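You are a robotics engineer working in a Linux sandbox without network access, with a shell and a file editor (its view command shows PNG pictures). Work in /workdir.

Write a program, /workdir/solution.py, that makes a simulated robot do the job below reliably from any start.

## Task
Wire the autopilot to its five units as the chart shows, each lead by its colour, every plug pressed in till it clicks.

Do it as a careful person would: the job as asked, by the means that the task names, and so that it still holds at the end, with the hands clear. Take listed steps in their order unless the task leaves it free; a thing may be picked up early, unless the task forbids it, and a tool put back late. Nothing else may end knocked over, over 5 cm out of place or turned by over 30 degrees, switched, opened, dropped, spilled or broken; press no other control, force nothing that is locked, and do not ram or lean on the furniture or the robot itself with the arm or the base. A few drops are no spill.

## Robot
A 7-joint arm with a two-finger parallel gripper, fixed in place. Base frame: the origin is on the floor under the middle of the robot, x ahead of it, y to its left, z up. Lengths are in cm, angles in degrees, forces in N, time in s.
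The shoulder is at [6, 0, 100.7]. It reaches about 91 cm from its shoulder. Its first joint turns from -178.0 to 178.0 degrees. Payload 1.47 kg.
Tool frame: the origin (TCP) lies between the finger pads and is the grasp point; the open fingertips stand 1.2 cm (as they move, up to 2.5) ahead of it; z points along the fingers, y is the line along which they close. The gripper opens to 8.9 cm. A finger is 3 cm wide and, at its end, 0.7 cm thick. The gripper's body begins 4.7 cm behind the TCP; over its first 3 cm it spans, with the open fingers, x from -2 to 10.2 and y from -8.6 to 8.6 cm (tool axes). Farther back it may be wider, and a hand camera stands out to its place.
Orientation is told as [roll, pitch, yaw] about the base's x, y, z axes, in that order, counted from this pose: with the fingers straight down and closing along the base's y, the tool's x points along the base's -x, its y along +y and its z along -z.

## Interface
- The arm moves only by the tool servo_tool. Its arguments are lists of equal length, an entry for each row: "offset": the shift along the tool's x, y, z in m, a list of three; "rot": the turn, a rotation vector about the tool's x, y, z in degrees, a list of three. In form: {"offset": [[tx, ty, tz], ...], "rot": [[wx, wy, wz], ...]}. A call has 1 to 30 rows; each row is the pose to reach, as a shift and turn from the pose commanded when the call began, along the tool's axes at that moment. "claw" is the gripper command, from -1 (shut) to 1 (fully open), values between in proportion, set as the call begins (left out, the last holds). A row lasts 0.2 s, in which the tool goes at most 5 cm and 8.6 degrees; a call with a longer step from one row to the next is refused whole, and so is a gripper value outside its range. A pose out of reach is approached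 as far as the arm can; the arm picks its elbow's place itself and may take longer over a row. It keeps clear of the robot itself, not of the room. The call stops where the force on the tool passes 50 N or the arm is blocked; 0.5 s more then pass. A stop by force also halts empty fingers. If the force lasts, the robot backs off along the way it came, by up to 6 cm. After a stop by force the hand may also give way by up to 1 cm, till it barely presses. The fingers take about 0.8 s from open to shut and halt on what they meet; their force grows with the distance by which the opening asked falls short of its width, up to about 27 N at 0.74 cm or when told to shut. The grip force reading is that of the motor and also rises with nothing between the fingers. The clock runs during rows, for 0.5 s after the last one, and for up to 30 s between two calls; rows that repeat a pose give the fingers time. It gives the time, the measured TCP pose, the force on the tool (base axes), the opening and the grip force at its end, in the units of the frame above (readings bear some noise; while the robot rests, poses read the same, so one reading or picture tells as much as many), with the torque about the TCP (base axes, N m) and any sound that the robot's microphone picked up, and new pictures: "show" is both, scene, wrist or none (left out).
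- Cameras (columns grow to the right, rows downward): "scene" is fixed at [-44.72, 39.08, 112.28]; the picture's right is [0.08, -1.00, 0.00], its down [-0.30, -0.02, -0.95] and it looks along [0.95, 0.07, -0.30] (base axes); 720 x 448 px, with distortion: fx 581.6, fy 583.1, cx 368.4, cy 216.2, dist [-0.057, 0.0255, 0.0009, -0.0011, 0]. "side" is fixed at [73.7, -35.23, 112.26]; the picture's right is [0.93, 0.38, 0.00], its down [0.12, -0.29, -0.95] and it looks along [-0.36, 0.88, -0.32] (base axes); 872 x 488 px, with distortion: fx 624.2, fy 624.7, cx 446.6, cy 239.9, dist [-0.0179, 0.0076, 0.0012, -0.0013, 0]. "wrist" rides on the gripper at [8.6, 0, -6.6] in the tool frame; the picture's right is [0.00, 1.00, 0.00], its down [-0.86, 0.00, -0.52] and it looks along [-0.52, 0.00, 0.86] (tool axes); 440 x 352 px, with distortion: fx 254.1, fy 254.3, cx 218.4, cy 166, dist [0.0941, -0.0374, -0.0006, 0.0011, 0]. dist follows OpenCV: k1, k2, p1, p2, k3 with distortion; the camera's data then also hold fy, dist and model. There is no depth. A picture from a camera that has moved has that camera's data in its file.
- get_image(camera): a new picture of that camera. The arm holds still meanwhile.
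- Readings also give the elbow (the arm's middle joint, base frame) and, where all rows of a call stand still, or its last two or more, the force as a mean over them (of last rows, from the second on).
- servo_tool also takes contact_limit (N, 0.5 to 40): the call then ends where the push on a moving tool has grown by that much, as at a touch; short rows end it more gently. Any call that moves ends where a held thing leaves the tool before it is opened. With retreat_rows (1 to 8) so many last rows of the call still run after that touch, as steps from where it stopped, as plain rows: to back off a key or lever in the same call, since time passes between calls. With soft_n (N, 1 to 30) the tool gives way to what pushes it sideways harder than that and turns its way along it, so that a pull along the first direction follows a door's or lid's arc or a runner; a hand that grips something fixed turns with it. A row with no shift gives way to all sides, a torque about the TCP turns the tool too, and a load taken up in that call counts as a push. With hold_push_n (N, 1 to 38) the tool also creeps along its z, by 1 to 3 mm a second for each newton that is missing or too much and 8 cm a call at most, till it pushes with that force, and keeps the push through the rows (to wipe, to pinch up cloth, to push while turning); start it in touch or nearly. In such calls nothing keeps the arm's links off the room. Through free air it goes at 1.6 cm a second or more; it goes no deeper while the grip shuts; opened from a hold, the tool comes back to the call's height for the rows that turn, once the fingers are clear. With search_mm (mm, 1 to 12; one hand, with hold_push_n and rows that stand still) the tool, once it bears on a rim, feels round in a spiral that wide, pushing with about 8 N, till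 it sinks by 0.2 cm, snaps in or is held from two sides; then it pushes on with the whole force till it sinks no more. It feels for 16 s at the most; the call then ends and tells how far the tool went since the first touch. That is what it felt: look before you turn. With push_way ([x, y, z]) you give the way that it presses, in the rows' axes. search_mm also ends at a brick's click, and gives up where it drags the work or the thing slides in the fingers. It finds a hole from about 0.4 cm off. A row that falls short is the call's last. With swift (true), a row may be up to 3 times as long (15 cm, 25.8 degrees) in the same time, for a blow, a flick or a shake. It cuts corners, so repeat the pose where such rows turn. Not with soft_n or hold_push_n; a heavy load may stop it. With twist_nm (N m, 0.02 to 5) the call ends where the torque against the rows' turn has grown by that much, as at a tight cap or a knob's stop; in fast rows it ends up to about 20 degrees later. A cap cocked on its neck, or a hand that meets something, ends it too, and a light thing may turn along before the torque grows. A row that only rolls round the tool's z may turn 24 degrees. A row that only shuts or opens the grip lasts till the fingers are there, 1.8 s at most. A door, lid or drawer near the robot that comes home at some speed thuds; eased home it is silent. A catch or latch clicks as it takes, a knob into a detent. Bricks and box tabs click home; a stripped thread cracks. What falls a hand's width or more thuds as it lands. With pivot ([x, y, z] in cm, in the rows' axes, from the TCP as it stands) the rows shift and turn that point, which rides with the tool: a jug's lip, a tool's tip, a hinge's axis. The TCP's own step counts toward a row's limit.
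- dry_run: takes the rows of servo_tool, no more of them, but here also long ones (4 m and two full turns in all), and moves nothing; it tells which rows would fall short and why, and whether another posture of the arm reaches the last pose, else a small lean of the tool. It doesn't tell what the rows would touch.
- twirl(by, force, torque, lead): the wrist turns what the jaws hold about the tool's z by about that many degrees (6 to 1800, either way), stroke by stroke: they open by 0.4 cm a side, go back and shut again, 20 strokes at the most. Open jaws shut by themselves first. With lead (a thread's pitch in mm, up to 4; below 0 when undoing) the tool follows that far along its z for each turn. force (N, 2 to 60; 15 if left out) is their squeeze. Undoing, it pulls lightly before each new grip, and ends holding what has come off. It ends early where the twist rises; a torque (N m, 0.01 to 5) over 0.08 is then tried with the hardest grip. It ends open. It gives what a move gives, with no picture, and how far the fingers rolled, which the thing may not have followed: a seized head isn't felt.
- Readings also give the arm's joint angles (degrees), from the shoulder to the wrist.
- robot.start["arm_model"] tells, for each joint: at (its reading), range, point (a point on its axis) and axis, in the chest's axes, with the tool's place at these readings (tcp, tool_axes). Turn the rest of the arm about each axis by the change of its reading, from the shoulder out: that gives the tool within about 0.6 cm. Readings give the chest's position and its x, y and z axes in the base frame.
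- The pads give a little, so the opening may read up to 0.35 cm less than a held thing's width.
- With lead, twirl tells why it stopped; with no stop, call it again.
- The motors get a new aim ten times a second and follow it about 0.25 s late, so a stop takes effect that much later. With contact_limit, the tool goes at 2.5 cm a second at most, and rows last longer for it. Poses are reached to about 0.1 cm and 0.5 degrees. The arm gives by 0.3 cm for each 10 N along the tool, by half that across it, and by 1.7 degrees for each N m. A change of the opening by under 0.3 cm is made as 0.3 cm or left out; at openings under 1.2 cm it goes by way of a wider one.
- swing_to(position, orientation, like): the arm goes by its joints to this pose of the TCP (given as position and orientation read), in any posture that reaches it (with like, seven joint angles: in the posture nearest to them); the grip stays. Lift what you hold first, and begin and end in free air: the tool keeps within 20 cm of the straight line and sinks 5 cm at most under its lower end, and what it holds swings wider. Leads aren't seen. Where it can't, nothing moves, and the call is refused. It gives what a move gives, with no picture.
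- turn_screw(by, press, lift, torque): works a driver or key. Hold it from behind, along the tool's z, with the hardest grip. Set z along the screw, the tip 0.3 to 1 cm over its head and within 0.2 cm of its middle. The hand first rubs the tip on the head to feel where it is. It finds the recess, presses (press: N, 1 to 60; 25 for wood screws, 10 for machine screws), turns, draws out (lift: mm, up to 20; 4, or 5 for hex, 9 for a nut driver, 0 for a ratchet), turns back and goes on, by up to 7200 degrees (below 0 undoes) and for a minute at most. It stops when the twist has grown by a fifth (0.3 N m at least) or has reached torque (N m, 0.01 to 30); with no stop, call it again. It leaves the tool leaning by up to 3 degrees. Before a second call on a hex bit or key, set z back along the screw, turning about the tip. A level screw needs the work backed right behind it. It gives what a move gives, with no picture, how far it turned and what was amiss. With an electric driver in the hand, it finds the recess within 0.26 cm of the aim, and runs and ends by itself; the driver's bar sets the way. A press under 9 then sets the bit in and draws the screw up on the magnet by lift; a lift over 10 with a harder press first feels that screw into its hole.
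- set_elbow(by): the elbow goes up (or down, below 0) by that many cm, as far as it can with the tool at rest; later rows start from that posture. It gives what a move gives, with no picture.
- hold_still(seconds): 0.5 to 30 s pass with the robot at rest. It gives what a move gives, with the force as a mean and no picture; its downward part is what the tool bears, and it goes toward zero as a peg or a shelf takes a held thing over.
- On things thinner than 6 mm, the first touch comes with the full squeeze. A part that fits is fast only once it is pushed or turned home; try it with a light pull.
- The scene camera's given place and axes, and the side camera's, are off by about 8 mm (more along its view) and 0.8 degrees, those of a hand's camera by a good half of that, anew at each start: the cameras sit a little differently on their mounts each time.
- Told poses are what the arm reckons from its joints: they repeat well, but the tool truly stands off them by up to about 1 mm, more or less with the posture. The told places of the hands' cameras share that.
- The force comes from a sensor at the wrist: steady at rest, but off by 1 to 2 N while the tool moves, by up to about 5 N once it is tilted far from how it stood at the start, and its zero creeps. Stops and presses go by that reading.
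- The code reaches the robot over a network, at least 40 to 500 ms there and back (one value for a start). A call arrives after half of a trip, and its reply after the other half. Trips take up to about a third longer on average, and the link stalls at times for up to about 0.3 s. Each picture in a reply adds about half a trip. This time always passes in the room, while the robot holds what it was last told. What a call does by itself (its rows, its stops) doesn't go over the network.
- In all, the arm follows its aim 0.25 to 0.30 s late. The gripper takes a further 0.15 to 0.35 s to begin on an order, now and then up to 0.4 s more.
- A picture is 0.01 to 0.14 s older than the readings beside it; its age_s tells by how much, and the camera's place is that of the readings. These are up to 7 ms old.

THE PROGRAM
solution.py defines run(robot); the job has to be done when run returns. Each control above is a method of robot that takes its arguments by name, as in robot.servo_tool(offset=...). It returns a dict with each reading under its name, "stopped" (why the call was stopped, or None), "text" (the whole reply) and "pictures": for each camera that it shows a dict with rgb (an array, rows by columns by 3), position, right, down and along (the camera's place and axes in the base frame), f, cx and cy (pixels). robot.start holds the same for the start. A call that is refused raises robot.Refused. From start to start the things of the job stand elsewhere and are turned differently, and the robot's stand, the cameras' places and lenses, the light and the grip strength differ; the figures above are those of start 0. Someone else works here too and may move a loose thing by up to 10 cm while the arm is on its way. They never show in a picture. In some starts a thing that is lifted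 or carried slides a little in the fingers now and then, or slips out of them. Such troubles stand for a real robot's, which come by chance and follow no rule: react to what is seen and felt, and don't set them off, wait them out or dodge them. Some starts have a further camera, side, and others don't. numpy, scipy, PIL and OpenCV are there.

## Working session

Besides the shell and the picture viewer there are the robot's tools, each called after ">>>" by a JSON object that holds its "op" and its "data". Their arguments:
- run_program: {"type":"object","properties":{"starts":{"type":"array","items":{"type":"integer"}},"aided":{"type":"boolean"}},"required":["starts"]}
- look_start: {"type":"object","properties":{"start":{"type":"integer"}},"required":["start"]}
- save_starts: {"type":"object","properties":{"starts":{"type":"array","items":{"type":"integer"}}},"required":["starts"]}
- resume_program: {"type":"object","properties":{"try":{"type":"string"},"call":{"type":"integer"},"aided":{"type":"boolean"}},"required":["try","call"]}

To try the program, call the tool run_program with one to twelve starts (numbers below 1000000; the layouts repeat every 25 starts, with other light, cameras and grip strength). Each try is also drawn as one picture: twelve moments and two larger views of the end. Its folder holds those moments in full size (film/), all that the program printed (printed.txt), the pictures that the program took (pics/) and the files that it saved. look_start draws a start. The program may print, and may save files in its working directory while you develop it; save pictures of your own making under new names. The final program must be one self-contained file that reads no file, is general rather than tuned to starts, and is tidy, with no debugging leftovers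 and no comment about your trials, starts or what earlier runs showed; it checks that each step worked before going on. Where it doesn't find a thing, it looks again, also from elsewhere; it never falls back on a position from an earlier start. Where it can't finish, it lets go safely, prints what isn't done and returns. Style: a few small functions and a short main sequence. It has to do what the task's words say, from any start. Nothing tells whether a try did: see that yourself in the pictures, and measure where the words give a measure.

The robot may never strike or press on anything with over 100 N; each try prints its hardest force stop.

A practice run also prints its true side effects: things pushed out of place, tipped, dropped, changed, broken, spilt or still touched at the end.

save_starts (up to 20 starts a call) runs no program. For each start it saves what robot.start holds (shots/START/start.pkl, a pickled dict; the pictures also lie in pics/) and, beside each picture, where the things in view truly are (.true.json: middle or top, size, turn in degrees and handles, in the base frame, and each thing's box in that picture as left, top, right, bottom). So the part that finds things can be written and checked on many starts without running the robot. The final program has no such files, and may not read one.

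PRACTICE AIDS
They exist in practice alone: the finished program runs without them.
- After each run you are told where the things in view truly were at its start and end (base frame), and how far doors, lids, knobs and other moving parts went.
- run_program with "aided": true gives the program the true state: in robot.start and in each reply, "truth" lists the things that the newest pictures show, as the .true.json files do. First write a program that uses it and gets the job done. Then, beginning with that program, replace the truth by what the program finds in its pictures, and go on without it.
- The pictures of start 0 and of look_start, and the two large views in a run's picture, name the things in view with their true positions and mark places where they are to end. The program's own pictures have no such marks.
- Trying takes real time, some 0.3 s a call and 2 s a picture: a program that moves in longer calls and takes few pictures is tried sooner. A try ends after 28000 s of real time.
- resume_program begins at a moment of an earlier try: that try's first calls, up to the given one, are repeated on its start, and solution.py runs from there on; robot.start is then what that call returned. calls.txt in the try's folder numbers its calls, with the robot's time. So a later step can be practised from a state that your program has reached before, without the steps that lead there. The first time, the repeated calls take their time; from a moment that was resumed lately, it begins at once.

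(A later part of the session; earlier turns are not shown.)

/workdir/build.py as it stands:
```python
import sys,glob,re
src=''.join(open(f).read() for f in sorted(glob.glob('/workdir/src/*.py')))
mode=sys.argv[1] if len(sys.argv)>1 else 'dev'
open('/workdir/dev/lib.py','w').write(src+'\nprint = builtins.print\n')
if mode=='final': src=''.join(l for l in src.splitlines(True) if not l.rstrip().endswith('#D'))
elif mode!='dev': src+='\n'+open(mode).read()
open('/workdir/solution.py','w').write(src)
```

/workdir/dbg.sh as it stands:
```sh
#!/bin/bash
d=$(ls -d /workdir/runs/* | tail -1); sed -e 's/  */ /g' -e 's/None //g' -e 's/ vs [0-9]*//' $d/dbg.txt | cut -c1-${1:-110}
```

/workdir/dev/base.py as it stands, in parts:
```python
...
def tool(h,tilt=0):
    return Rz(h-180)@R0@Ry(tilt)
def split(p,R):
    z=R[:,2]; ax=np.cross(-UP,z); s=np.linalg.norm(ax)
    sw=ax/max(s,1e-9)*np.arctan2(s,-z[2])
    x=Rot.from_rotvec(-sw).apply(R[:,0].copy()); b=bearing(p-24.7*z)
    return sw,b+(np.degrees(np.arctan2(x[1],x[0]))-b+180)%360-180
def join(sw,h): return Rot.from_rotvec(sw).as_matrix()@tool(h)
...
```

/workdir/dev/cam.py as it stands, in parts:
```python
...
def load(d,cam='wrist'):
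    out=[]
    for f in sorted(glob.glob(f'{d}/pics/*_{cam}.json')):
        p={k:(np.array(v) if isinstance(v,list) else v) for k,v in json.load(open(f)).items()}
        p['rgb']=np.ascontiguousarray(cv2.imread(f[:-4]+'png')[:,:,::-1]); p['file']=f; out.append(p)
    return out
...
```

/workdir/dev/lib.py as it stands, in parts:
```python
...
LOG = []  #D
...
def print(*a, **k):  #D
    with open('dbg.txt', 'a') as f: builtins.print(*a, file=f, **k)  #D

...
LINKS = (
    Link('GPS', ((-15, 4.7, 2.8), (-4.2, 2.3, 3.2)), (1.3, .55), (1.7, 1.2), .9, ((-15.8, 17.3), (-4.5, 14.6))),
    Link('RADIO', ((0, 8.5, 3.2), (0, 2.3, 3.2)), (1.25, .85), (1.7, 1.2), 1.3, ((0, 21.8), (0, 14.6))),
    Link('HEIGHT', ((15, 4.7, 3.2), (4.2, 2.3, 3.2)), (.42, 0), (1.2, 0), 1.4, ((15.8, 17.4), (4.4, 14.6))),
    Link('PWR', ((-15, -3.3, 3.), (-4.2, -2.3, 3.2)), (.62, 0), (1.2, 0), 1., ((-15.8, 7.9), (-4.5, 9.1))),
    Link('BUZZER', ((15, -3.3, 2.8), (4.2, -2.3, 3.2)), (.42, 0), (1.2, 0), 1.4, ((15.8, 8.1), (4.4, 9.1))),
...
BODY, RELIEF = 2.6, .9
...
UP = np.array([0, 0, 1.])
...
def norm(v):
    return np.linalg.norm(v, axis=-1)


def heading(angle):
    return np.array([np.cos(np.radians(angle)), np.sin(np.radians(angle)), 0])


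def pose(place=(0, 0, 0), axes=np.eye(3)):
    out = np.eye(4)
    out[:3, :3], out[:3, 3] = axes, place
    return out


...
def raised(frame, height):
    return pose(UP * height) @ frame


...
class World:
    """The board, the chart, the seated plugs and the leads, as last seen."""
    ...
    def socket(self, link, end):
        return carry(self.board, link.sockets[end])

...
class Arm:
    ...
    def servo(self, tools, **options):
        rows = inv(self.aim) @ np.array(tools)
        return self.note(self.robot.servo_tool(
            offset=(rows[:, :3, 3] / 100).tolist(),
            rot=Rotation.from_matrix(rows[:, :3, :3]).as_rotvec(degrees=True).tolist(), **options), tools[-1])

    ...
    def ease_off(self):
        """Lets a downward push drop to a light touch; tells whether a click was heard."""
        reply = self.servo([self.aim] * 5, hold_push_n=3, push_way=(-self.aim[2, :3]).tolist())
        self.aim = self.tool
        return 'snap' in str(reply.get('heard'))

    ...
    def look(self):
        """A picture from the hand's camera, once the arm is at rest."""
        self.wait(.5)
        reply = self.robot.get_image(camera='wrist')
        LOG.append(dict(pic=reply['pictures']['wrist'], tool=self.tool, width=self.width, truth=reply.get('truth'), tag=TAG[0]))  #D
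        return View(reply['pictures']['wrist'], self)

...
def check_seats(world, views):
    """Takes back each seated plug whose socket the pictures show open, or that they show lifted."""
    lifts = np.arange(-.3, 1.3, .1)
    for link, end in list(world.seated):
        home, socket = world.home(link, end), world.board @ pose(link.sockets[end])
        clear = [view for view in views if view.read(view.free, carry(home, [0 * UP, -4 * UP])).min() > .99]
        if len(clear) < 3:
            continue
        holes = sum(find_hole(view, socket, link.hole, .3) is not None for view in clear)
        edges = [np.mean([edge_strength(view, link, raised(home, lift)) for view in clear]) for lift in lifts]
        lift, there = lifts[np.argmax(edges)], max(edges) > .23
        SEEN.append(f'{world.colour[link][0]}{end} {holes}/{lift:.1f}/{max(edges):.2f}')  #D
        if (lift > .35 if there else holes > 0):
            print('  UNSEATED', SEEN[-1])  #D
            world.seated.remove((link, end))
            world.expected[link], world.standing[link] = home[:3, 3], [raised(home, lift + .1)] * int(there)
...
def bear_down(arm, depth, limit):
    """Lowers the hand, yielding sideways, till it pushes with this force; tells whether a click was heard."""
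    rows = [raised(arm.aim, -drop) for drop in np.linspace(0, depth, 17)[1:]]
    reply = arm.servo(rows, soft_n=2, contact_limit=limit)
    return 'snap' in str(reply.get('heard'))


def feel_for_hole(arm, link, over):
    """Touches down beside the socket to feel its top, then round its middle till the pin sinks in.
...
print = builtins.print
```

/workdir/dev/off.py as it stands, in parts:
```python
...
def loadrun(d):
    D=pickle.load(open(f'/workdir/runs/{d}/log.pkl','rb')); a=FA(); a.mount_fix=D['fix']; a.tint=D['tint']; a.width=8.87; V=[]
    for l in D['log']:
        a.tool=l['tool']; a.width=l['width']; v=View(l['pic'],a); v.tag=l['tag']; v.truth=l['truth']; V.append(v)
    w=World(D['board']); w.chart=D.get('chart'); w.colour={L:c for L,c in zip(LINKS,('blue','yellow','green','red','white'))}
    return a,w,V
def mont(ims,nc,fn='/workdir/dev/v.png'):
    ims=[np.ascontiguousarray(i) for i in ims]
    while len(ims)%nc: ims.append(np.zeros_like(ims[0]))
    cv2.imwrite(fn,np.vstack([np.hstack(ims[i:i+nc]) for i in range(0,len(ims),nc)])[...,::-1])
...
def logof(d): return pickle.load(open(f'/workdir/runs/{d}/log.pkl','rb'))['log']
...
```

```bash
cd /workdir && cat dev/m.py; cat dev/off.py; cat dev/mk.py; cat callof.sh; ls runs/041_start218 runs/041_start218/film; ls runs/041_start218/pics | wc -l
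```

```text
import sys,glob,cv2,numpy as np
d,cam=sys.argv[1:3]; x0,y0,x1,y1=map(int,sys.argv[3].split(',')); nc=int(sys.argv[4]); sl=eval('slice(%s)'%sys.argv[5]) if len(sys.argv)>5 else slice(None); k=float(sys.argv[6]) if len(sys.argv)>6 else 1
F=sorted(glob.glob(f'/workdir/runs/{d}/pics/*_{cam}.png'))[sl]; ims=[]
for f in F:
    im=cv2.resize(cv2.imread(f)[y0:y1,x0:x1],None,fx=k,fy=k,interpolation=cv2.INTER_CUBIC); cv2.putText(im,f.split('/')[-1][:-4],(2,12),0,.4,(255,0,255),1); ims.append(im)
while len(ims)%nc: ims.append(ims[0]*0)
cv2.imwrite('/workdir/dev/v.png',np.vstack([np.hstack(ims[i:i+nc]) for i in range(0,len(ims),nc)])); print(len(F))
from lib import *
import glob
class FA: pass
def loadrun(d):
    D=pickle.load(open(f'/workdir/runs/{d}/log.pkl','rb')); a=FA(); a.mount_fix=D['fix']; a.tint=D['tint']; a.width=8.87; V=[]
    for l in D['log']:
        a.tool=l['tool']; a.width=l['width']; v=View(l['pic'],a); v.tag=l['tag']; v.truth=l['truth']; V.append(v)
    w=World(D['board']); w.chart=D.get('chart'); w.colour={L:c for L,c in zip(LINKS,('blue','yellow','green','red','white'))}
    return a,w,V
def mont(ims,nc,fn='/workdir/dev/v.png'):
    ims=[np.ascontiguousarray(i) for i in ims]
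    while len(ims)%nc: ims.append(np.zeros_like(ims[0]))
    cv2.imwrite(fn,np.vstack([np.hstack(ims[i:i+nc]) for i in range(0,len(ims),nc)])[...,::-1])
R14=[f'014_start{s}' for s in (101,103,105,108,110,111,113,115,116,119,121,124)]
RGB={'blue':(40,80,255),'yellow':(220,190,0),'green':(0,170,60),'red':(230,30,30),'white':(120,120,120)}
def draw(w,k=9,extra=()):
    top=np.full((int(42*k),int(100*k),3),255,np.uint8); side=np.full((int(22*k),int(100*k),3),255,np.uint8)
    T=lambda p:(int((p[0]+50)*k),int((28-p[1])*k)); S=lambda p:(int((p[0]+50)*k),int((21-p[2])*k))
    for x0,x1,y0,y1,h in CASES: cv2.rectangle(top,T((x0,y0)),T((x1,y1)),(0,0,0)); cv2.rectangle(side,S((x0,0,0)),S((x1,0,h)),(0,0,0))
    c=carry(inv(w.board)@w.chart,[(-21,0,0),(21,0,0)]); cv2.line(top,T(c[0]),T(c[1]),(0,0,0),2)
    for L in LINKS:
        for p in carry(inv(w.board),w.leads[L]): cv2.circle(top,T(p),1,RGB[w.colour[L]],-1); cv2.circle(side,S(p),1,RGB[w.colour[L]],-1)
        for pl in w.loose[L]:
            a,b=carry(inv(w.board)@pl,[(0,0,-2.6),(0,0,1)]); cv2.arrowedLine(top,T(a),T(b),(255,0,255),1); cv2.arrowedLine(side,S(a),S(b),(255,0,255),1)
    for p in extra: p=carry(inv(w.board),p); cv2.circle(top,T(p),2,(0,200,200),-1); cv2.circle(side,S(p),2,(0,200,200),-1)
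    return np.vstack([top,side])
def restore(w,s):
    w.seated={(LINKS[i],e) for i,e in s['seated']}; w.leads={L:np.float64(p) for L,p in zip(LINKS,s['leads'])}; w.loose={L:list(p) for L,p in zip(LINKS,s['loose'])}
def logof(d): return pickle.load(open(f'/workdir/runs/{d}/log.pkl','rb'))['log']
def tiles(vs,L,colour,plugs,mid,half=35,k=4):
    ims=[]
    for v in vs:
        u=v.pixels(mid).astype(int).clip(0,(439,351))
        for src in (v.rgb,np.repeat(v.mask(colour)[...,None]*255,3,2).astype(np.uint8)):
            im=cv2.resize(np.pad(src,((half,half),(half,half),(0,0)))[u[1]:u[1]+2*half,u[0]:u[0]+2*half],None,fx=k,fy=k,interpolation=cv2.INTER_CUBIC)
            for P,c in zip(plugs,((255,0,255),(0,255,255),(255,128,0))):
                for part in plug_parts(L,L.body[0]):
                    h=cv2.convexHull(np.float32((v.pixels(carry(P,part))-u+half+.5)*k)); cv2.polylines(im,[h.astype(np.int32)],True,c,1)
            ims.append(im)
    return ims
def world_at(s):
    w=World(s['board']); w.chart=s['chart']; w.colour=dict(zip(LINKS,('blue','yellow','green','red','white'))); restore(w,s['state']); return w,LINKS[s['li']]
# usage: mk.py RUN n 'python body using arm, world'  -> builds solution.py with the state of that log entry embedded
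import sys,pickle,base64,zlib,subprocess,numpy as np
run,n,body=sys.argv[1],int(sys.argv[2]),sys.argv[3]
D=pickle.load(open(f'/workdir/runs/{run}/log.pkl','rb')); st=D['log'][n-1]['state']
S=dict(board=D['board'].tolist(),chart=D['chart'].tolist(),fix=D['fix'].tolist(),tint=D['tint'].tolist(),seated=st['seated'],leads=[np.round(p,2).tolist() for p in st['leads']],loose=[[q.tolist() for q in p] for p in st['loose']])
blob=base64.b64encode(zlib.compress(pickle.dumps(S,2))).decode()
open('/workdir/dev/_res.py','w').write(f'''
def run(robot):
    import base64, zlib
    S=pickle.loads(zlib.decompress(base64.b64decode({blob!r})))
    arm=Arm(robot); world=World(np.array(S['board'])); world.chart=np.array(S['chart']); arm.mount_fix=np.array(S['fix']); arm.tint=np.array(S['tint'])
    world.colour=dict(zip(LINKS,('blue','yellow','green','red','white'))); DBG.extend([world, arm]); LOG.append(dict(pic=None))
    world.seated={{(LINKS[i],e) for i,e in S['seated']}}; world.leads={{L:np.array(p).reshape(-1,3) for L,p in zip(LINKS,S['leads'])}}; world.loose={{L:[np.array(q) for q in p] for L,p in zip(LINKS,S['loose'])}}
    blue,yellow,green,red,white=LINKS
    try:
'''+''.join('        '+l+'\n' for l in body.split('\n'))+'''    finally:
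        LOG[0].update({k:v for k,v in LOG[1].items() if k in ('pic','tool','width','truth','tag')} if len(LOG)>1 else {})
        pickle.dump(dict(log=LOG, board=world.board, chart=world.chart, fix=arm.mount_fix, tint=arm.tint), open('log.pkl', 'wb'))
''')
subprocess.run(['python3','build.py','dev/_res.py'],cwd='/workdir')
l=[l for l in open(f'/workdir/runs/{run}/calls.txt') if 'get_image' in l]
print('call',l[n-1].strip())
#!/bin/bash
# run dir, picture count -> call number
grep get_image /workdir/runs/$1/calls.txt | sed -n "$2p"
runs/041_start218:
calls.txt
dbg.txt
film
film.png
log.pkl
pics
printed.txt
solution.py

runs/041_start218/film:
00_0s.png
01_69s.png
02_197s.png
03_445s.png
04_839s.png
05_1150s.png
06_1418s.png
07_1941s.png
08_2645s.png
09_3250s.png
10_3801s.png
11_4420s.png
636
```

```bash
cd /workdir && cat > dev/sv.py <<'EOF'
# usage: sv.py RUN:n ... -> the last 4 survey pictures before log entry n, and the drawn state
import sys; sys.path.insert(0,'/workdir/dev')
from off import *
rows=[]
for a in sys.argv[1:]:
    d,n=a.split(':'); n=int(n)
    arm,w,V=loadrun(d); L=logof(d)
    rows+= [V[i].rgb for i in range(n-4,n)]
mont(rows,4)
EOF
cd dev && python3 sv.py 041_start218:60 041_start223:64 041_start223:103
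```

```text
(no output)
```

View /workdir/dev/v.png

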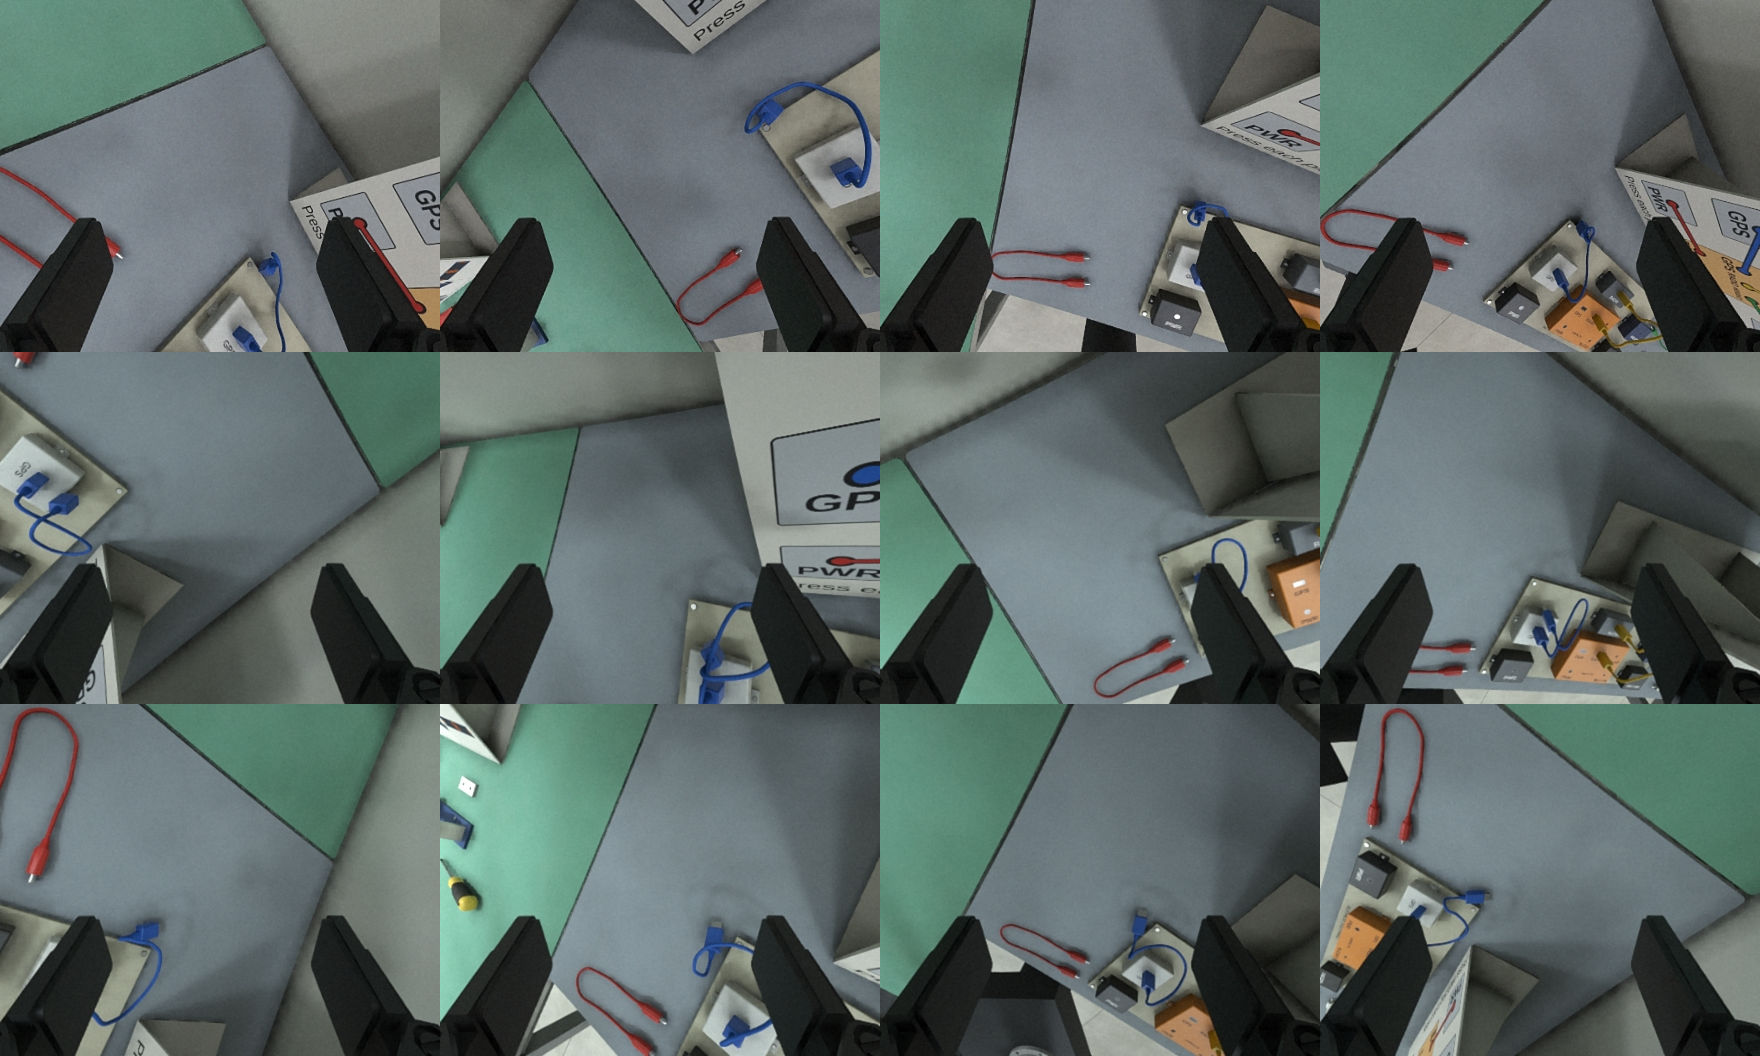

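```bash
cd /workdir/dev && cat > t30.py <<'EOF'
import sys; sys.path.insert(0,'/workdir/dev')
from off import *
d=sys.argv[1]; colour=sys.argv[2]; li=('blue','yellow','green','red','white').index(colour); end=int(sys.argv[3])
arm,w,V=loadrun(d); L=LINKS[li]
s=w.socket(L,end); last=None
for i,v in enumerate(V):
    T=[t for t in v.truth or [] if t['name']==colour+' plug' and norm(np.array(t['centre'])-s)<2]
    if T:
        r=(np.round(np.array(T[0]['centre'])-s-UP*(BODY-L.pin)/2,2).tolist(),T[0]['tilt'])
        if r!=last: print(i,v.tag,r)
        last=r
EOF
python3 t30.py 041_start213 red 0; python3 t30.py 041_start223 red 0;  python3 t30.py 031_start223 green 0
```

```text
81 locate ([0.04, -0.07, -0.02], 0)
152 locate ([0.04, -0.02, -0.01], 1)
158 hover ([0.04, -0.02, -0.01], 0)
189 hover ([0.04, 0.08, 0.39], 2)
231 grip ([-0.06, -0.02, 0.39], 1)
233 locate ([-0.06, 0.08, 0.09], 3)
245 locate ([-0.06, 0.08, 0.09], 5)
250 grip ([-0.06, 0.18, 0.09], 7)
251 locate ([-0.06, 0.08, 0.09], 5)
255 ready ([-0.06, 0.08, 0.09], 4)
257 hover ([-0.06, 0.08, 0.09], 2)
258 failed ([-0.06, 0.08, 0.09], 1)
276 grip ([-0.06, -0.02, 0.09], 1)
282 grip ([0.04, -0.02, 0.09], 1)
284 failed ([0.04, -0.02, 0.09], 0)
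292 locate ([-0.06, 0.08, 0.09], 4)
298 hover ([-0.06, 0.08, 0.09], 3)
305 hover ([0.04, 0.08, 0.09], 2)
306 done ([0.04, -0.02, 0.09], 1)
118 locate ([-0.03, -0.01, -0.0], 1)
130 hover ([-0.03, -0.01, -0.0], 0)
131 locate ([0.57, -0.21, 0.2], 19)
144 grip ([0.47, -0.21, 0.2], 19)
145 hover ([0.47, -0.21, 0.2], 17)
146 done ([0.47, -0.21, 0.2], 16)
196 hover ([0.47, -0.21, 0.2], 15)
197 locate ([-0.03, -0.01, 0.2], 1)
```

```bash
cd /workdir && for d in runs/03[01]_* runs/041_*; do echo "$(basename $d): $(grep -e 'HEARD.*pop' -e UNSEATED -e UNPLUG $d/dbg.txt | sed -e 's/  */ /g' -e 's/HEARD //' -e 's/UNSEATED/U/' | tr '\n' ';')"; done; grep -m3 -i -e snap -e click runs/041_start219/calls.txt | cut -c1-300; head -c 600 runs/041_start219/calls.txt
```

```text
030_start201: 
030_start203: 
030_start204: 
031_start213:  UNPLUG; pop 4466.0;
031_start214:  UNPLUG; pop 1911.9;
031_start215:  pop 1016.4; U b1 3/0.5/0.22; pop 2367.4; U b0 2/1.2/0.19;
031_start216:  U g1 0/0.4/0.39; pop 1640.6;
031_start217:  pop 715.5; U b0 3/1.2/0.19;
031_start218:  pop 1000.7; U y1 0/0.9/0.23; pop 1788.8; U y0 4/0.4/0.22; UNPLUG; pop 2278.1; UNPLUG; pop 2416.4; UNPLUG; pop 2607.8; UNPLUG; pop 3062.9;
031_start219:  pop 1592.3; U w0 4/1.0/0.22; UNPLUG; pop 2447.3;
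031_start220:  pop 1344.0; U w0 3/0.1/0.21;
031_start221:  pop 744.2; U b0 3/1.2/0.19;
031_start222:  pop 706.1; U b0 3/0.6/0.22; U g1 0/0.4/0.41; pop 2258.2;
031_start223:  pop 761.5; U b0 4/0.6/0.18; UNPLUG; pop 2420.3;
031_start224:  pop, thud 1031.8; U b1 4/0.5/0.20; pop 1122.1; U b0 3/0.3/0.16; pop 3023.2; U b0 4/1.2/0.15; UNPLUG; pop 3246.6;
041_start213:  UNPLUG; pop 434.7; U r0 0/0.5/0.35;
041_start218:  pop 1355.4; U b0 4/0.5/0.17;
041_start219: 
041_start223:  pop 911.5; U b0 4/0.4/0.19; pop 1424.5; U b1 4/0.5/0.21; pop, thud 1580.5; U b0 4/0.7/0.19; pop 2416.8; U r1 2/0.4/0.24; UNPLUG; pop 2803.9; pop 3527.8; U b0 3/0.3/0.20;
1 3.0 s swing_to
2 4.2 s hold_still
3 4.3 s get_image
4 6.5 s swing_to
5 8.6 s swing_to
6 9.8 s hold_still
7 9.9 s get_image
8 11.6 s swing_to
9 12.7 s hold_still
10 12.9 s get_image
11 14.6 s swing_to
12 16.1 s swing_to
13 17.3 s hold_still
14 17.4 s get_image
15 18.9 s swing_to
16 20.1 s hold_still
17 20.3 s get_image
18 22.2 s swing_to
19 23.3 s hold_still
20 23.4 s get_image
21 25.4 s swing_to
22 26.5 s hold_still
23 26.7 s get_image
24 29.3 s swing_to
25 30.5 s hold_still
26 30.6 s get_image
27 32.4 s swing_to
28 33.5 s hold_still
29 33.6 s get_image
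30 37.6 s swing_to
31 39.2 s swing_to
```

```bash
cd /workdir/dev && cat > t31.py <<'EOF'
import sys; sys.path.insert(0,'/workdir/dev')
from off import *
import os
for d in sorted(glob.glob('/workdir/runs/03[01]_*')+glob.glob('/workdir/runs/04*')):
    d=os.path.basename(d)
    if sys.argv[1:] and d[:3] not in sys.argv[1:]: continue
    try: D=pickle.load(open(f'/workdir/runs/{d}/log.pkl','rb'))
    except Exception: continue
    w=World(D['board']); out=[]
    for L,colour in zip(LINKS,('blue','yellow','green','red','white')):
        for end in (0,1):
            s=w.socket(L,end); seq=[]
            for i,l in enumerate(D['log']):
                if l.get('tag') not in ('locate','done'): continue
                T=[t for t in l.get('truth') or [] if t['name']==colour+' plug' and norm(np.array(t['centre'])-s-UP*.8)<1.2 and t['tilt']<30]
                if T:
                    r=np.array(T[0]['centre'])-s-UP*(BODY-L.pin)/2
                    k=(round(r[2],1), T[0]['tilt']//6*6)
                    if not seq or seq[-1][1]!=k: seq.append((i,k))
            if any(k[0]>.15 or k[1] for i,k in seq): out.append(f"{colour[0]}{end}:"+','.join(f'{i}:{k[0]}/{k[1]}' for i,k in seq))
    print(d,*out)
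EOF
python3 t31.py; grep -n -A22 'green 0 plan' ../runs/031_start223/dbg.txt | sed -e 's/  */ /g' | cut -c1-150 | head -40
```

```text
030_start201
030_start203
030_start204
031_start213 w0:381:-0.0/0,394:0.3/0,418:-0.0/0
031_start214 w0:105:-0.0/0,118:0.3/0,133:-0.0/0
031_start215 b0:55:0.0/0,62:0.1/0,69:0.3/18,217:0.1/0 r0:134:0.1/0,217:0.2/0 r1:141:0.1/0,170:0.2/0
031_start216
031_start217
031_start218 y0:31:0.0/0,172:-0.1/0,186:0.0/0,192:0.1/0,198:0.2/6,204:0.2/0,220:0.0/0
031_start219 w0:96:-0.1/0,109:0.1/18,127:-0.1/0 w1:134:0.5/0,251:0.6/12
031_start220
031_start221
031_start222
031_start223 b0:50:0.0/0,92:0.4/0,104:0.0/0 b1:111:0.1/6 g0:118:-0.0/0,131:0.2/18,146:0.2/12,197:0.2/0
031_start224
041_start213
041_start218
041_start219
041_start223 r0:152:-0.0/0,190:0.4/0,233:0.1/0
95:green 0 plan c6 g0 a14A b-1 w1.2 at[24 6] y-155 dip-0 roll-0 rest[28 5] y70 move none t 1536.0 n 115
96- ready 0.95 0.99 [ 0. -0.01 -0.07] true[-0. -0.03 0.11] tilt 90 vs 90
97- grip 1.2 [-0.04 0.03 0.06] true[-0. -0.01 0.11] tilt 90 vs 90
98- then c6 g0 a14A b-1 w1.2 at[24 6] y-155 dip-0 roll-0 rest[28 5] y-113
99- hover 1.16 true[-0.09 0.02 0.21] tilt 2 vs 0
100- press 10 4 None [ 0.04 -0.07 0.7 ] 1.3 [6.2, 1.6, 3.2] [-0.02, -0.06, -0.55] it sank and 
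101- press 20 None snap [ 0.05 -0.04 0.1 ] 2.2 [1.2, -0.6, 18.5] None 
102-green 1 plan c6 g2 a19A b1 w1.2 at[31 6] y-23 dip-0 roll0 move none t 1633.7 n 122
103- ready 0.91 0.93 [-0. -0.07 -0.1 ] true[-0. 0.1 0.24] tilt 90 vs 90
104- grip 1.12 [0.04 0. 0.02] true[-0. -0.03 0.19] tilt 90 vs 90
105- then c6 g2 a19A b1 w1.2 at[31 6] y-23 dip-0 roll0
106- TROUBLE the arm was stopped: the held thing left the tool; the commanded pose is now the measured one t 1660.4
107-green 1 plan c9 g5 a45B b1 w1.2 at[30 6] y-26 dip-0 roll0 move none t 1691.4 n 128
108- ready 0.96 0.99 [0. 0.02 0.01] true[-0. 0.02 0.13] tilt 90 vs 90
109- grip 1.12 [ 0.01 0.01 -0.01] true[-0. -0.08 0.16] tilt 90 vs 90
110- then c8 g5 a45B b1 w1.2 at[30 6] y-26 dip-0 roll0
111- hover 1.12 true[-0.01 -0.11 0.11] tilt 1 vs 0
112- press 10 4 None [ 0.02 -0.04 0.58] 2.5 [3.4, 1.8, 1.2] [0.09, -0.13, -0.58] it sank and 
113- press 20 None None [ 0.06 -0.23 -0.23] 3.4 [-0.7, 4.4, 18.0] None 
114- press 26 None None [ 0.05 -0.22 -0.23] 3.6 [-1.8, 5.5, 21.5] None 
115- TROUBLE the plug did not click t 1760.1
116- put c9 g5 a45B b1 w1.2 at[30 6] y-26 dip-0 roll0 rest[33 11] y20
117-green 1 plan c3 g0 a23A b-1 w1.2 at[15 6] y-56 dip18 roll0 move none t 1848.7 n 143
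```

```bash
cd /workdir && cat dev/mkp.py; ls dev/*.txt dev/body* 2>/dev/null
```

```text
# usage: mkp.py RUN name(e.g. r0) k(th hover of that plug) bodyfile
import sys,pickle,subprocess,numpy as np,re
run,name,k,body=sys.argv[1],sys.argv[2],int(sys.argv[3]),open(sys.argv[4]).read()
D=pickle.load(open(f'/workdir/runs/{run}/log.pkl','rb')); H=[i for i,l in enumerate(D['log']) if l['tag']=='hover']
names=[]
for l in open(f'/workdir/runs/{run}/dbg.txt'):
    m=re.match(r'(\w+) (\d) plan',l)
    if m: cur=m[1][0]+m[2]
    if l.startswith('   hover'): names.append(cur)
n=[h for h,c in zip(H,names) if c==name][k]+1
open('/workdir/dev/_res.py','w').write(f'''
def run(robot):
    arm=Arm(robot); world=World(np.array({D['board'].tolist()})); arm.mount_fix=np.array({D['fix'].tolist()}); arm.tint=np.array({D['tint'].tolist()})
    world.colour=dict(zip(LINKS,('blue','yellow','green','red','white'))); DBG.extend([world, arm])
    link,end=LINKS['bygrw'.index({name[0]!r})],{name[1]}; socket=SOCK[0]=world.socket(link,end)
    held=inv(arm.tool)@aimed(socket+(link.pin+HOVER)*UP,-UP,np.cross(arm.tool[:3,1],-UP))
    arm.grip=Grip(0,None,None,held,0,0,0); hover=arm.tool
    def see(t):
        arm.look(); p=arm.tool@held; print('  ',t,p[:3,3]-socket,arm.reply['wrist_force'],off(p,link,world))
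'''+''.join('    '+l+'\n' for l in body.split('\n')))
subprocess.run(['python3','build.py','dev/_res.py'],cwd='/workdir')
l=[l for l in open(f'/workdir/runs/{run}/calls.txt') if 'get_image' in l]
print('call',l[n-1].strip())
dev/b1.txt
dev/b2.txt
dev/b3.txt
dev/b4.txt
dev/d1.txt
dev/o0.txt
dev/o1.txt
dev/p.txt
dev/p1.txt
dev/p2.txt
dev/p3.txt
dev/p4.txt
```

```bash
cd /workdir && sed -i 's/socket=SOCK\[0\]=world/socket=world/' dev/mkp.py && cat > dev/q1.txt <<'EOF'
def tr(t):
    arm.look(); T=[x for x in LOG[-1]['truth'] if x['name']=='white plug']; x=min(T,key=lambda x:norm(np.array(x['centre'])-socket))
    p=arm.tool@held
    print('  ',t,'hand',p[:3,3]-socket,'tilt',round(np.degrees(np.arccos(-p[2,2])),1),'true',np.array(x['centre'])-socket-UP*(BODY-link.pin)/2,x['tilt'],arm.reply['wrist_force'])
tr('hover')
over=hover
clicked=feel_for_hole(arm,link,over); tr('felt')
for k in range(2):
    rows=[raised(arm.aim,-d) for d in np.linspace(0,1.8,17)[1:]]
    r=arm.servo(rows,soft_n=2,contact_limit=22); print(r['text'][:500]); tr('pressed')
    arm.ease_off(); tr('eased')
EOF
python3 dev/mkp.py 041_start219 w1 0 dev/q1.txt
```

```text
call 804 1452.0 s get_image
```

>>> {"op": "resume_program", "data": {"try": "041_start219", "call": 804, "aided": true}}

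```text
start 219: the program ran to its end; ended at 1477 s after 23 calls; force stops 0; side effects: ap white lead b is still touched; ap white lead is still touched; picture: runs/042_start219/film.png
truly, at the start (base frame, cm): red lead middle [18.3, 54.1, 73.3]; red plug middle [23.7, 46.8, 73.6], turned -130.0 degrees; red plug middle [26.5, 50.2, 73.6], turned -130.0 degrees; blue lead middle [28.6, 55.9, 73.3]; blue plug middle [33.4, 48.3, 73.6], turned -133.0 degrees; blue plug middle [36.5, 51.5, 73.6], turned -133.0 degrees; yellow lead middle [38.3, 62.2, 73.3]; yellow plug middle [45.8, 56.8, 73.6], turned -112.0 degrees; yellow plug middle [47.4, 60.8, 73.6], turned -112.0 degrees; green lead middle [82.0, 14.1, 73.3]; green plug middle [72.8, 14.3, 73.6], turned 75.0 degrees; green plug middle [73.9, 18.5, 73.6], turned 75.0 degrees; white lead middle [76.1, 3.0, 73.3]; white plug middle [67.3, 5.6, 73.6], turned 60.0 degrees; white plug middle [69.5, 9.4, 73.6], turned 60.0 degrees
truly, at the end (base frame, cm): red lead middle [42.8, 37.6, 81.2]; red plug middle [44.4, 32.1, 77.6], turned 174.0 degrees; red plug middle [36.1, 39.0, 76.8], turned 87.0 degrees; blue lead middle [46.2, 41.5, 78.9]; blue plug middle [47.7, 35.3, 77.0], turned -45.0 degrees; blue plug middle [41.8, 44.6, 76.7], turned 136.0 degrees; yellow lead middle [55.7, 35.5, 84.2]; yellow plug middle [55.1, 36.6, 77.0], turned 135.0 degrees; yellow plug middle [50.7, 32.3, 76.9], turned 135.0 degrees; green lead middle [58.3, 27.3, 80.8]; green plug middle [63.0, 23.4, 77.3], turned -174.0 degrees; green plug middle [57.8, 22.8, 74.5], turned 86.0 degrees; white lead middle [52.3, 23.8, 79.4]; white plug middle [57.3, 17.7, 76.4], turned 152.0 degrees; white plug middle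 [50.4, 26.1, 77.1], turned -37.0 degrees; wiring chart middle [73.7, 42.6, 87.5], turned -51.0 degrees
```

```bash
cd /workdir && ./dbg.sh 520
```

```text
 hover hand [0. 0. 2.3] tilt 0.0 true [0.05 0.09 2.53] 3 [-0.8, 0.4, 1.7]
 felt 2 [-0.3 -1.11] [0.03 0.09] False
 felt hand [0.04 0.12 0.32] tilt 0.8 true [0.05 0.19 0.53] 2 [-0.6, 0.7, 1.1]
clock: 1464.5
position: [49.79, 23.79, 78.53]
orientation: [5.5, 79.5, -99.2]
wrist_force: [-0.3, 0.2, 3.4]
moment: [-0.24, 0.01, -0.17]
width: 1.12
finger_force: 23.6
joint angles: [-59.5, 69.7, 64.2, 132.5, 71.9, 22.8, -166.7]
elbow: [24.39, -22.0, 108.71]
joints allow a turn about the tool's z of: [340.0, -110.0]
chest position: [0.01, 0.0, 100.71]
chest axes: [[1.0, 0.0, 0.0], [0.0, 1.0, 0.0], [0.0, 0.0, 1.0]]
stopped in row 16: the force on the tool changed by as much as was asked; the comm
 pressed hand [0.04 0.1 0.04] tilt 3.7 true [0.05 0.09 0.23] 1 [-1.0, -0.3, 4.9]
 eased hand [0.04 0.11 0.03] tilt 3.6 true [0.05 0.09 0.23] 1 [-0.6, 0.6, 2.2]
clock: 1472.1
position: [49.74, 23.69, 78.35]
orientation: [9.2, 82.2, -95.1]
wrist_force: [-0.8, 1.1, 2.5]
moment: [-0.32, 0.06, -0.14]
width: 1.12
finger_force: 23.7
joint angles: [-59.9, 71.3, 62.7, 131.8, 69.8, 25.7, -167.1]
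elbow: [24.4, -22.29, 107.79]
joints allow a turn about the tool's z of: [340.0, -100.0]
chest position: [0.01, 0.0, 100.71]
chest axes: [[1.0, 0.0, 0.0], [0.0, 1.0, 0.0], [0.0, 0.0, 1.0]]
stopped in row 14: the force on the tool changed by as much as was asked; the comm
 pressed hand [ 0.02 0.11 -0.03] tilt 6.1 true [0.05 0.09 0.23] 2 [-0.8, 0.7, 3.2]
 eased hand [ 0.02 0.12 -0.02] tilt 6.2 true [0.05 0.09 0.23] 2 [-0.6, 0.9, 3.2]
```

```bash
cd /workdir && cat > dev/q1.txt <<'EOF'
def tr(t):
    arm.look(); T=[x for x in LOG[-1]['truth'] if x['name']=='white plug']; x=min(T,key=lambda x:norm(np.array(x['centre'])-socket))
    p=arm.tool@held
    print('  ',t,'hand',p[:3,3]-socket,'tilt',round(np.degrees(np.arccos(-p[2,2])),1),'true',np.array(x['centre'])-socket-UP*(BODY-link.pin)/2,x['tilt'],arm.reply['wrist_force'],arm.reply['moment'])
over=hover
clicked=feel_for_hole(arm,link,over); tr('felt')
arm.aim=arm.tool
for k in range(7):
    r=arm.servo([raised(arm.aim,-.1),raised(arm.aim,-.2),raised(arm.aim,-.2)]); keep=raised(arm.aim if k==0 else keep,0 if k==0 else -.2); arm.aim=keep; print(r.get('heard'),r['stopped']); tr('pressed'); arm.aim=keep
    if r.get('heard'): break
r=arm.robot.get_image(camera='side') if 'side' in robot.start['pictures'] else arm.robot.get_image(camera='scene')
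EOF
python3 dev/mkp.py 041_start219 w1 0 dev/q1.txt
```

```text
call 804 1452.0 s get_image
```

>>> {"op": "resume_program", "data": {"try": "041_start219", "call": 804, "aided": true}}

```text
start 219: the program ran to its end; ended at 1478 s after 31 calls; force stops 0; side effects: ap white lead b is still touched; ap white lead is still touched; picture: runs/043_start219/film.png
truly, at the start (base frame, cm): red lead middle [18.3, 54.1, 73.3]; red plug middle [23.7, 46.8, 73.6], turned -130.0 degrees; red plug middle [26.5, 50.2, 73.6], turned -130.0 degrees; blue lead middle [28.6, 55.9, 73.3]; blue plug middle [33.4, 48.3, 73.6], turned -133.0 degrees; blue plug middle [36.5, 51.5, 73.6], turned -133.0 degrees; yellow lead middle [38.3, 62.2, 73.3]; yellow plug middle [45.8, 56.8, 73.6], turned -112.0 degrees; yellow plug middle [47.4, 60.8, 73.6], turned -112.0 degrees; green lead middle [82.0, 14.1, 73.3]; green plug middle [72.8, 14.3, 73.6], turned 75.0 degrees; green plug middle [73.9, 18.5, 73.6], turned 75.0 degrees; white lead middle [76.1, 3.0, 73.3]; white plug middle [67.3, 5.6, 73.6], turned 60.0 degrees; white plug middle [69.5, 9.4, 73.6], turned 60.0 degrees
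truly, at the end (base frame, cm): red lead middle [42.8, 37.6, 81.2]; red plug middle [44.4, 32.1, 77.6], turned 174.0 degrees; red plug middle [36.1, 39.0, 76.8], turned 87.0 degrees; blue lead middle [46.2, 41.5, 78.9]; blue plug middle [47.7, 35.3, 77.0], turned -45.0 degrees; blue plug middle [41.8, 44.6, 76.7], turned 136.0 degrees; yellow lead middle [55.7, 35.5, 84.2]; yellow plug middle [55.1, 36.6, 77.0], turned 135.0 degrees; yellow plug middle [50.7, 32.3, 76.9], turned 135.0 degrees; green lead middle [58.3, 27.3, 80.8]; green plug middle [63.0, 23.4, 77.3], turned -174.0 degrees; green plug middle [57.8, 22.8, 74.5], turned 86.0 degrees; white lead middle [52.4, 23.9, 79.5]; white plug middle [57.3, 17.7, 76.4], turned 152.0 degrees; white plug middle [50.4, 26.2, 77.2], turned -37.0 degrees; wiring chart middle [73.7, 42.6, 87.5], turned -51.0 degrees
```

```bash
cd /workdir && ./dbg.sh 220; ls runs/043*/pics
```

```text
 felt 2 [-0.28 -1.15] [0.07 0.07] False
 felt hand [0.07 0.1 0.29] tilt 0.7 true [0.05 0.19 0.43] 2 [-0.4, 0.6, 0.2] [-0.24, 0.02, -0.15]
None
 pressed hand [0.07 0.1 0.29] tilt 0.9 true [0.05 0.19 0.43] 2 [-1.1, -0.4, 4.4] [-0.21, 0.02, -0.12]
None
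 pressed hand [0.07 0.1 0.28] tilt 1.1 true [0.05 0.19 0.43] 2 [-2.0, -1.9, 8.6] [-0.14, 0.01, -0.13]
None
 pressed hand [0.07 0.11 0.27] tilt 1.3 true [0.05 0.19 0.43] 2 [-2.7, -3.0, 12.6] [-0.11, 0.01, -0.13]
None
 pressed hand [0.09 0.13 0.2 ] tilt 1.6 true [0.05 0.19 0.43] 2 [-3.0, -3.9, 16.2] [-0.02, 0.0, -0.09]
None
 pressed hand [0.09 0.14 0.19] tilt 1.8 true [0.05 0.19 0.43] 2 [-3.6, -4.8, 18.3] [0.05, -0.01, -0.11]
None
 pressed hand [0.1 0.16 0.17] tilt 2.1 true [0.05 0.19 0.33] 3 [-3.2, -4.5, 21.3] [0.08, -0.02, -0.09]
None
 pressed hand [0.11 0.17 0.15] tilt 2.3 true [0.05 0.19 0.33] 3 [-3.6, -5.1, 23.5] [0.14, -0.02, -0.09]
865_wrist.json
865_wrist.png
874_wrist.json
874_wrist.png
877_wrist.json
877_wrist.png
880_wrist.json
880_wrist.png
883_wrist.json
883_wrist.png
886_wrist.json
886_wrist.png
889_wrist.json
889_wrist.png
892_wrist.json
892_wrist.png
895_wrist.json
895_wrist.png
896_scene.json
896_scene.png
```

```bash
cd /workdir && cat > dev/q1.txt <<'EOF'
def tr(t):
    arm.look(); T=[x for x in LOG[-1]['truth'] if x['name']=='white plug']; x=min(T,key=lambda x:norm(np.array(x['centre'])-socket))
    p=arm.tool@held
    print('  ',t,'hand',p[:3,3]-socket,'axis',-57.3*p[:2,2],'true',np.array(x['centre'])-socket-UP*(BODY-link.pin)/2,x['tilt'],arm.reply['wrist_force'],arm.reply['moment'])
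over=hover
clicked=feel_for_hole(arm,link,over); tr('felt'); print([x for x in LOG[-1]['truth'] if x['name']=='white plug'], socket)
print(bear_down(arm,1.8,22)); tr('pressed')
base=arm.tool
for a in (0,90,180,270):
    t=pose(.2*heading(a))@base
    r=arm.servo([t]*10,hold_push_n=20,push_way=(-arm.aim[2,:3]).tolist()); print(a,r.get('heard'),r['stopped']); tr('shifted')
    base[2,3]=arm.tool[2,3]; arm.aim=arm.tool
    if r.get('heard'): break
EOF
python3 dev/mkp.py 041_start219 w1 0 dev/q1.txt
```

```text
call 804 1452.0 s get_image
```

>>> {"op": "resume_program", "data": {"try": "041_start219", "call": 804, "aided": true}}

```text
start 219: the program ran to its end; ended at 1481 s after 24 calls; force stops 0; side effects: ap white lead b is still touched; ap white lead is still touched; picture: runs/044_start219/film.png
truly, at the start (base frame, cm): red lead middle [18.3, 54.1, 73.3]; red plug middle [23.7, 46.8, 73.6], turned -130.0 degrees; red plug middle [26.5, 50.2, 73.6], turned -130.0 degrees; blue lead middle [28.6, 55.9, 73.3]; blue plug middle [33.4, 48.3, 73.6], turned -133.0 degrees; blue plug middle [36.5, 51.5, 73.6], turned -133.0 degrees; yellow lead middle [38.3, 62.2, 73.3]; yellow plug middle [45.8, 56.8, 73.6], turned -112.0 degrees; yellow plug middle [47.4, 60.8, 73.6], turned -112.0 degrees; green lead middle [82.0, 14.1, 73.3]; green plug middle [72.8, 14.3, 73.6], turned 75.0 degrees; green plug middle [73.9, 18.5, 73.6], turned 75.0 degrees; white lead middle [76.1, 3.0, 73.3]; white plug middle [67.3, 5.6, 73.6], turned 60.0 degrees; white plug middle [69.5, 9.4, 73.6], turned 60.0 degrees
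truly, at the end (base frame, cm): red lead middle [42.8, 37.6, 81.2]; red plug middle [44.4, 32.1, 77.6], turned 174.0 degrees; red plug middle [36.1, 39.0, 76.8], turned 87.0 degrees; blue lead middle [46.2, 41.5, 78.9]; blue plug middle [47.7, 35.3, 77.0], turned -45.0 degrees; blue plug middle [41.8, 44.6, 76.7], turned 136.0 degrees; yellow lead middle [55.7, 35.5, 84.2]; yellow plug middle [55.1, 36.6, 77.0], turned 135.0 degrees; yellow plug middle [50.7, 32.3, 76.9], turned 135.0 degrees; green lead middle [58.3, 27.3, 80.8]; green plug middle [63.0, 23.4, 77.3], turned -174.0 degrees; green plug middle [57.8, 22.8, 74.5], turned 86.0 degrees; white lead middle [52.3, 23.9, 79.4]; white plug middle [57.3, 17.8, 76.4], turned 152.0 degrees; white plug middle [50.4, 26.1, 77.1], turned -37.0 degrees; wiring chart middle [73.7, 42.6, 87.5], turned -51.0 degrees
```

```bash
cd /workdir && ./dbg.sh 620
```

```text
 felt 2 [-0.28 -1.11] [0.07 0.08] False
 felt hand [0.08 0.11 0.32] axis [-0.46 -0.71] true [0.05 0.19 0.53] 2 [-0.5, 0.6, 0.8] [-0.26, 0.03, -0.14]
[{'name': 'white plug', 'centre': [57.3, 17.7, 76.4], 'size': [1.2, 1.2, 4.0], 'yaw': 152.0, 'tilt': 0, 'foot_top_z': [74.4, 78.4]}, {'name': 'white plug', 'centre': [50.4, 26.2, 77.4], 'size': [1.2, 1.2, 4.0], 'yaw': -38.0, 'tilt': 2, 'foot_top_z': [75.4, 79.4]}] [50.35 26.01 76.27]
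False
 pressed hand [0.08 0.1 0.05] axis [-1.8 -2.99] true [0.05 0.09 0.23] 1 [-0.4, 0.9, 3.8] [-0.22, -0.01, -0.16]
0 None
 shifted hand [0.11 0.12 0.03] axis [-2.05 -4.08] true [0.05 0.09 0.23] 1 [-8.2, -6.7, 21.2] [-0.06, 0.06, -0.08]
90 None
 shifted hand [ 0.1 0.13 -0.02] axis [-1.71 -3. ] true [0.05 0.09 0.23] 1 [-8.0, -9.0, 21.4] [-0.04, 0.05, -0.1]
180 None
 shifted hand [ 0.09 0.14 -0.02] axis [-1.95 -2.96] true [0.05 0.09 0.23] 2 [-4.0, -6.5, 20.0] [-0.02, -0.05, -0.18]
270 None
 shifted hand [ 0.09 0.13 -0.04] axis [-1.74 -3.21] true [0.05 0.09 0.23] 1 [-2.4, -2.3, 19.2] [0.06, -0.08, -0.16]
```

```bash
cd /workdir && python3 - <<'EOF'
import cv2,glob,numpy as np
a=cv2.imread(sorted(glob.glob('runs/044_start219/pics/*wrist.png'))[-1]); f=sorted(glob.glob('runs/044_start219/film/*'))[-1]; b=cv2.imread(f); print(b.shape)
import pickle
D=pickle.load(open('runs/041_start219/log.pkl','rb'))['log']; c=[l for l in D if l['tag']=='failed'][0]['pic']['rgb'][...,::-1]
r=lambda i:cv2.resize(i,None,fx=600/i.shape[0],fy=600/i.shape[0],interpolation=cv2.INTER_CUBIC)
cv2.imwrite('dev/v.png',np.hstack([r(a),r(np.ascontiguousarray(c))]))
EOF
```

```text
(400, 640, 3)
```

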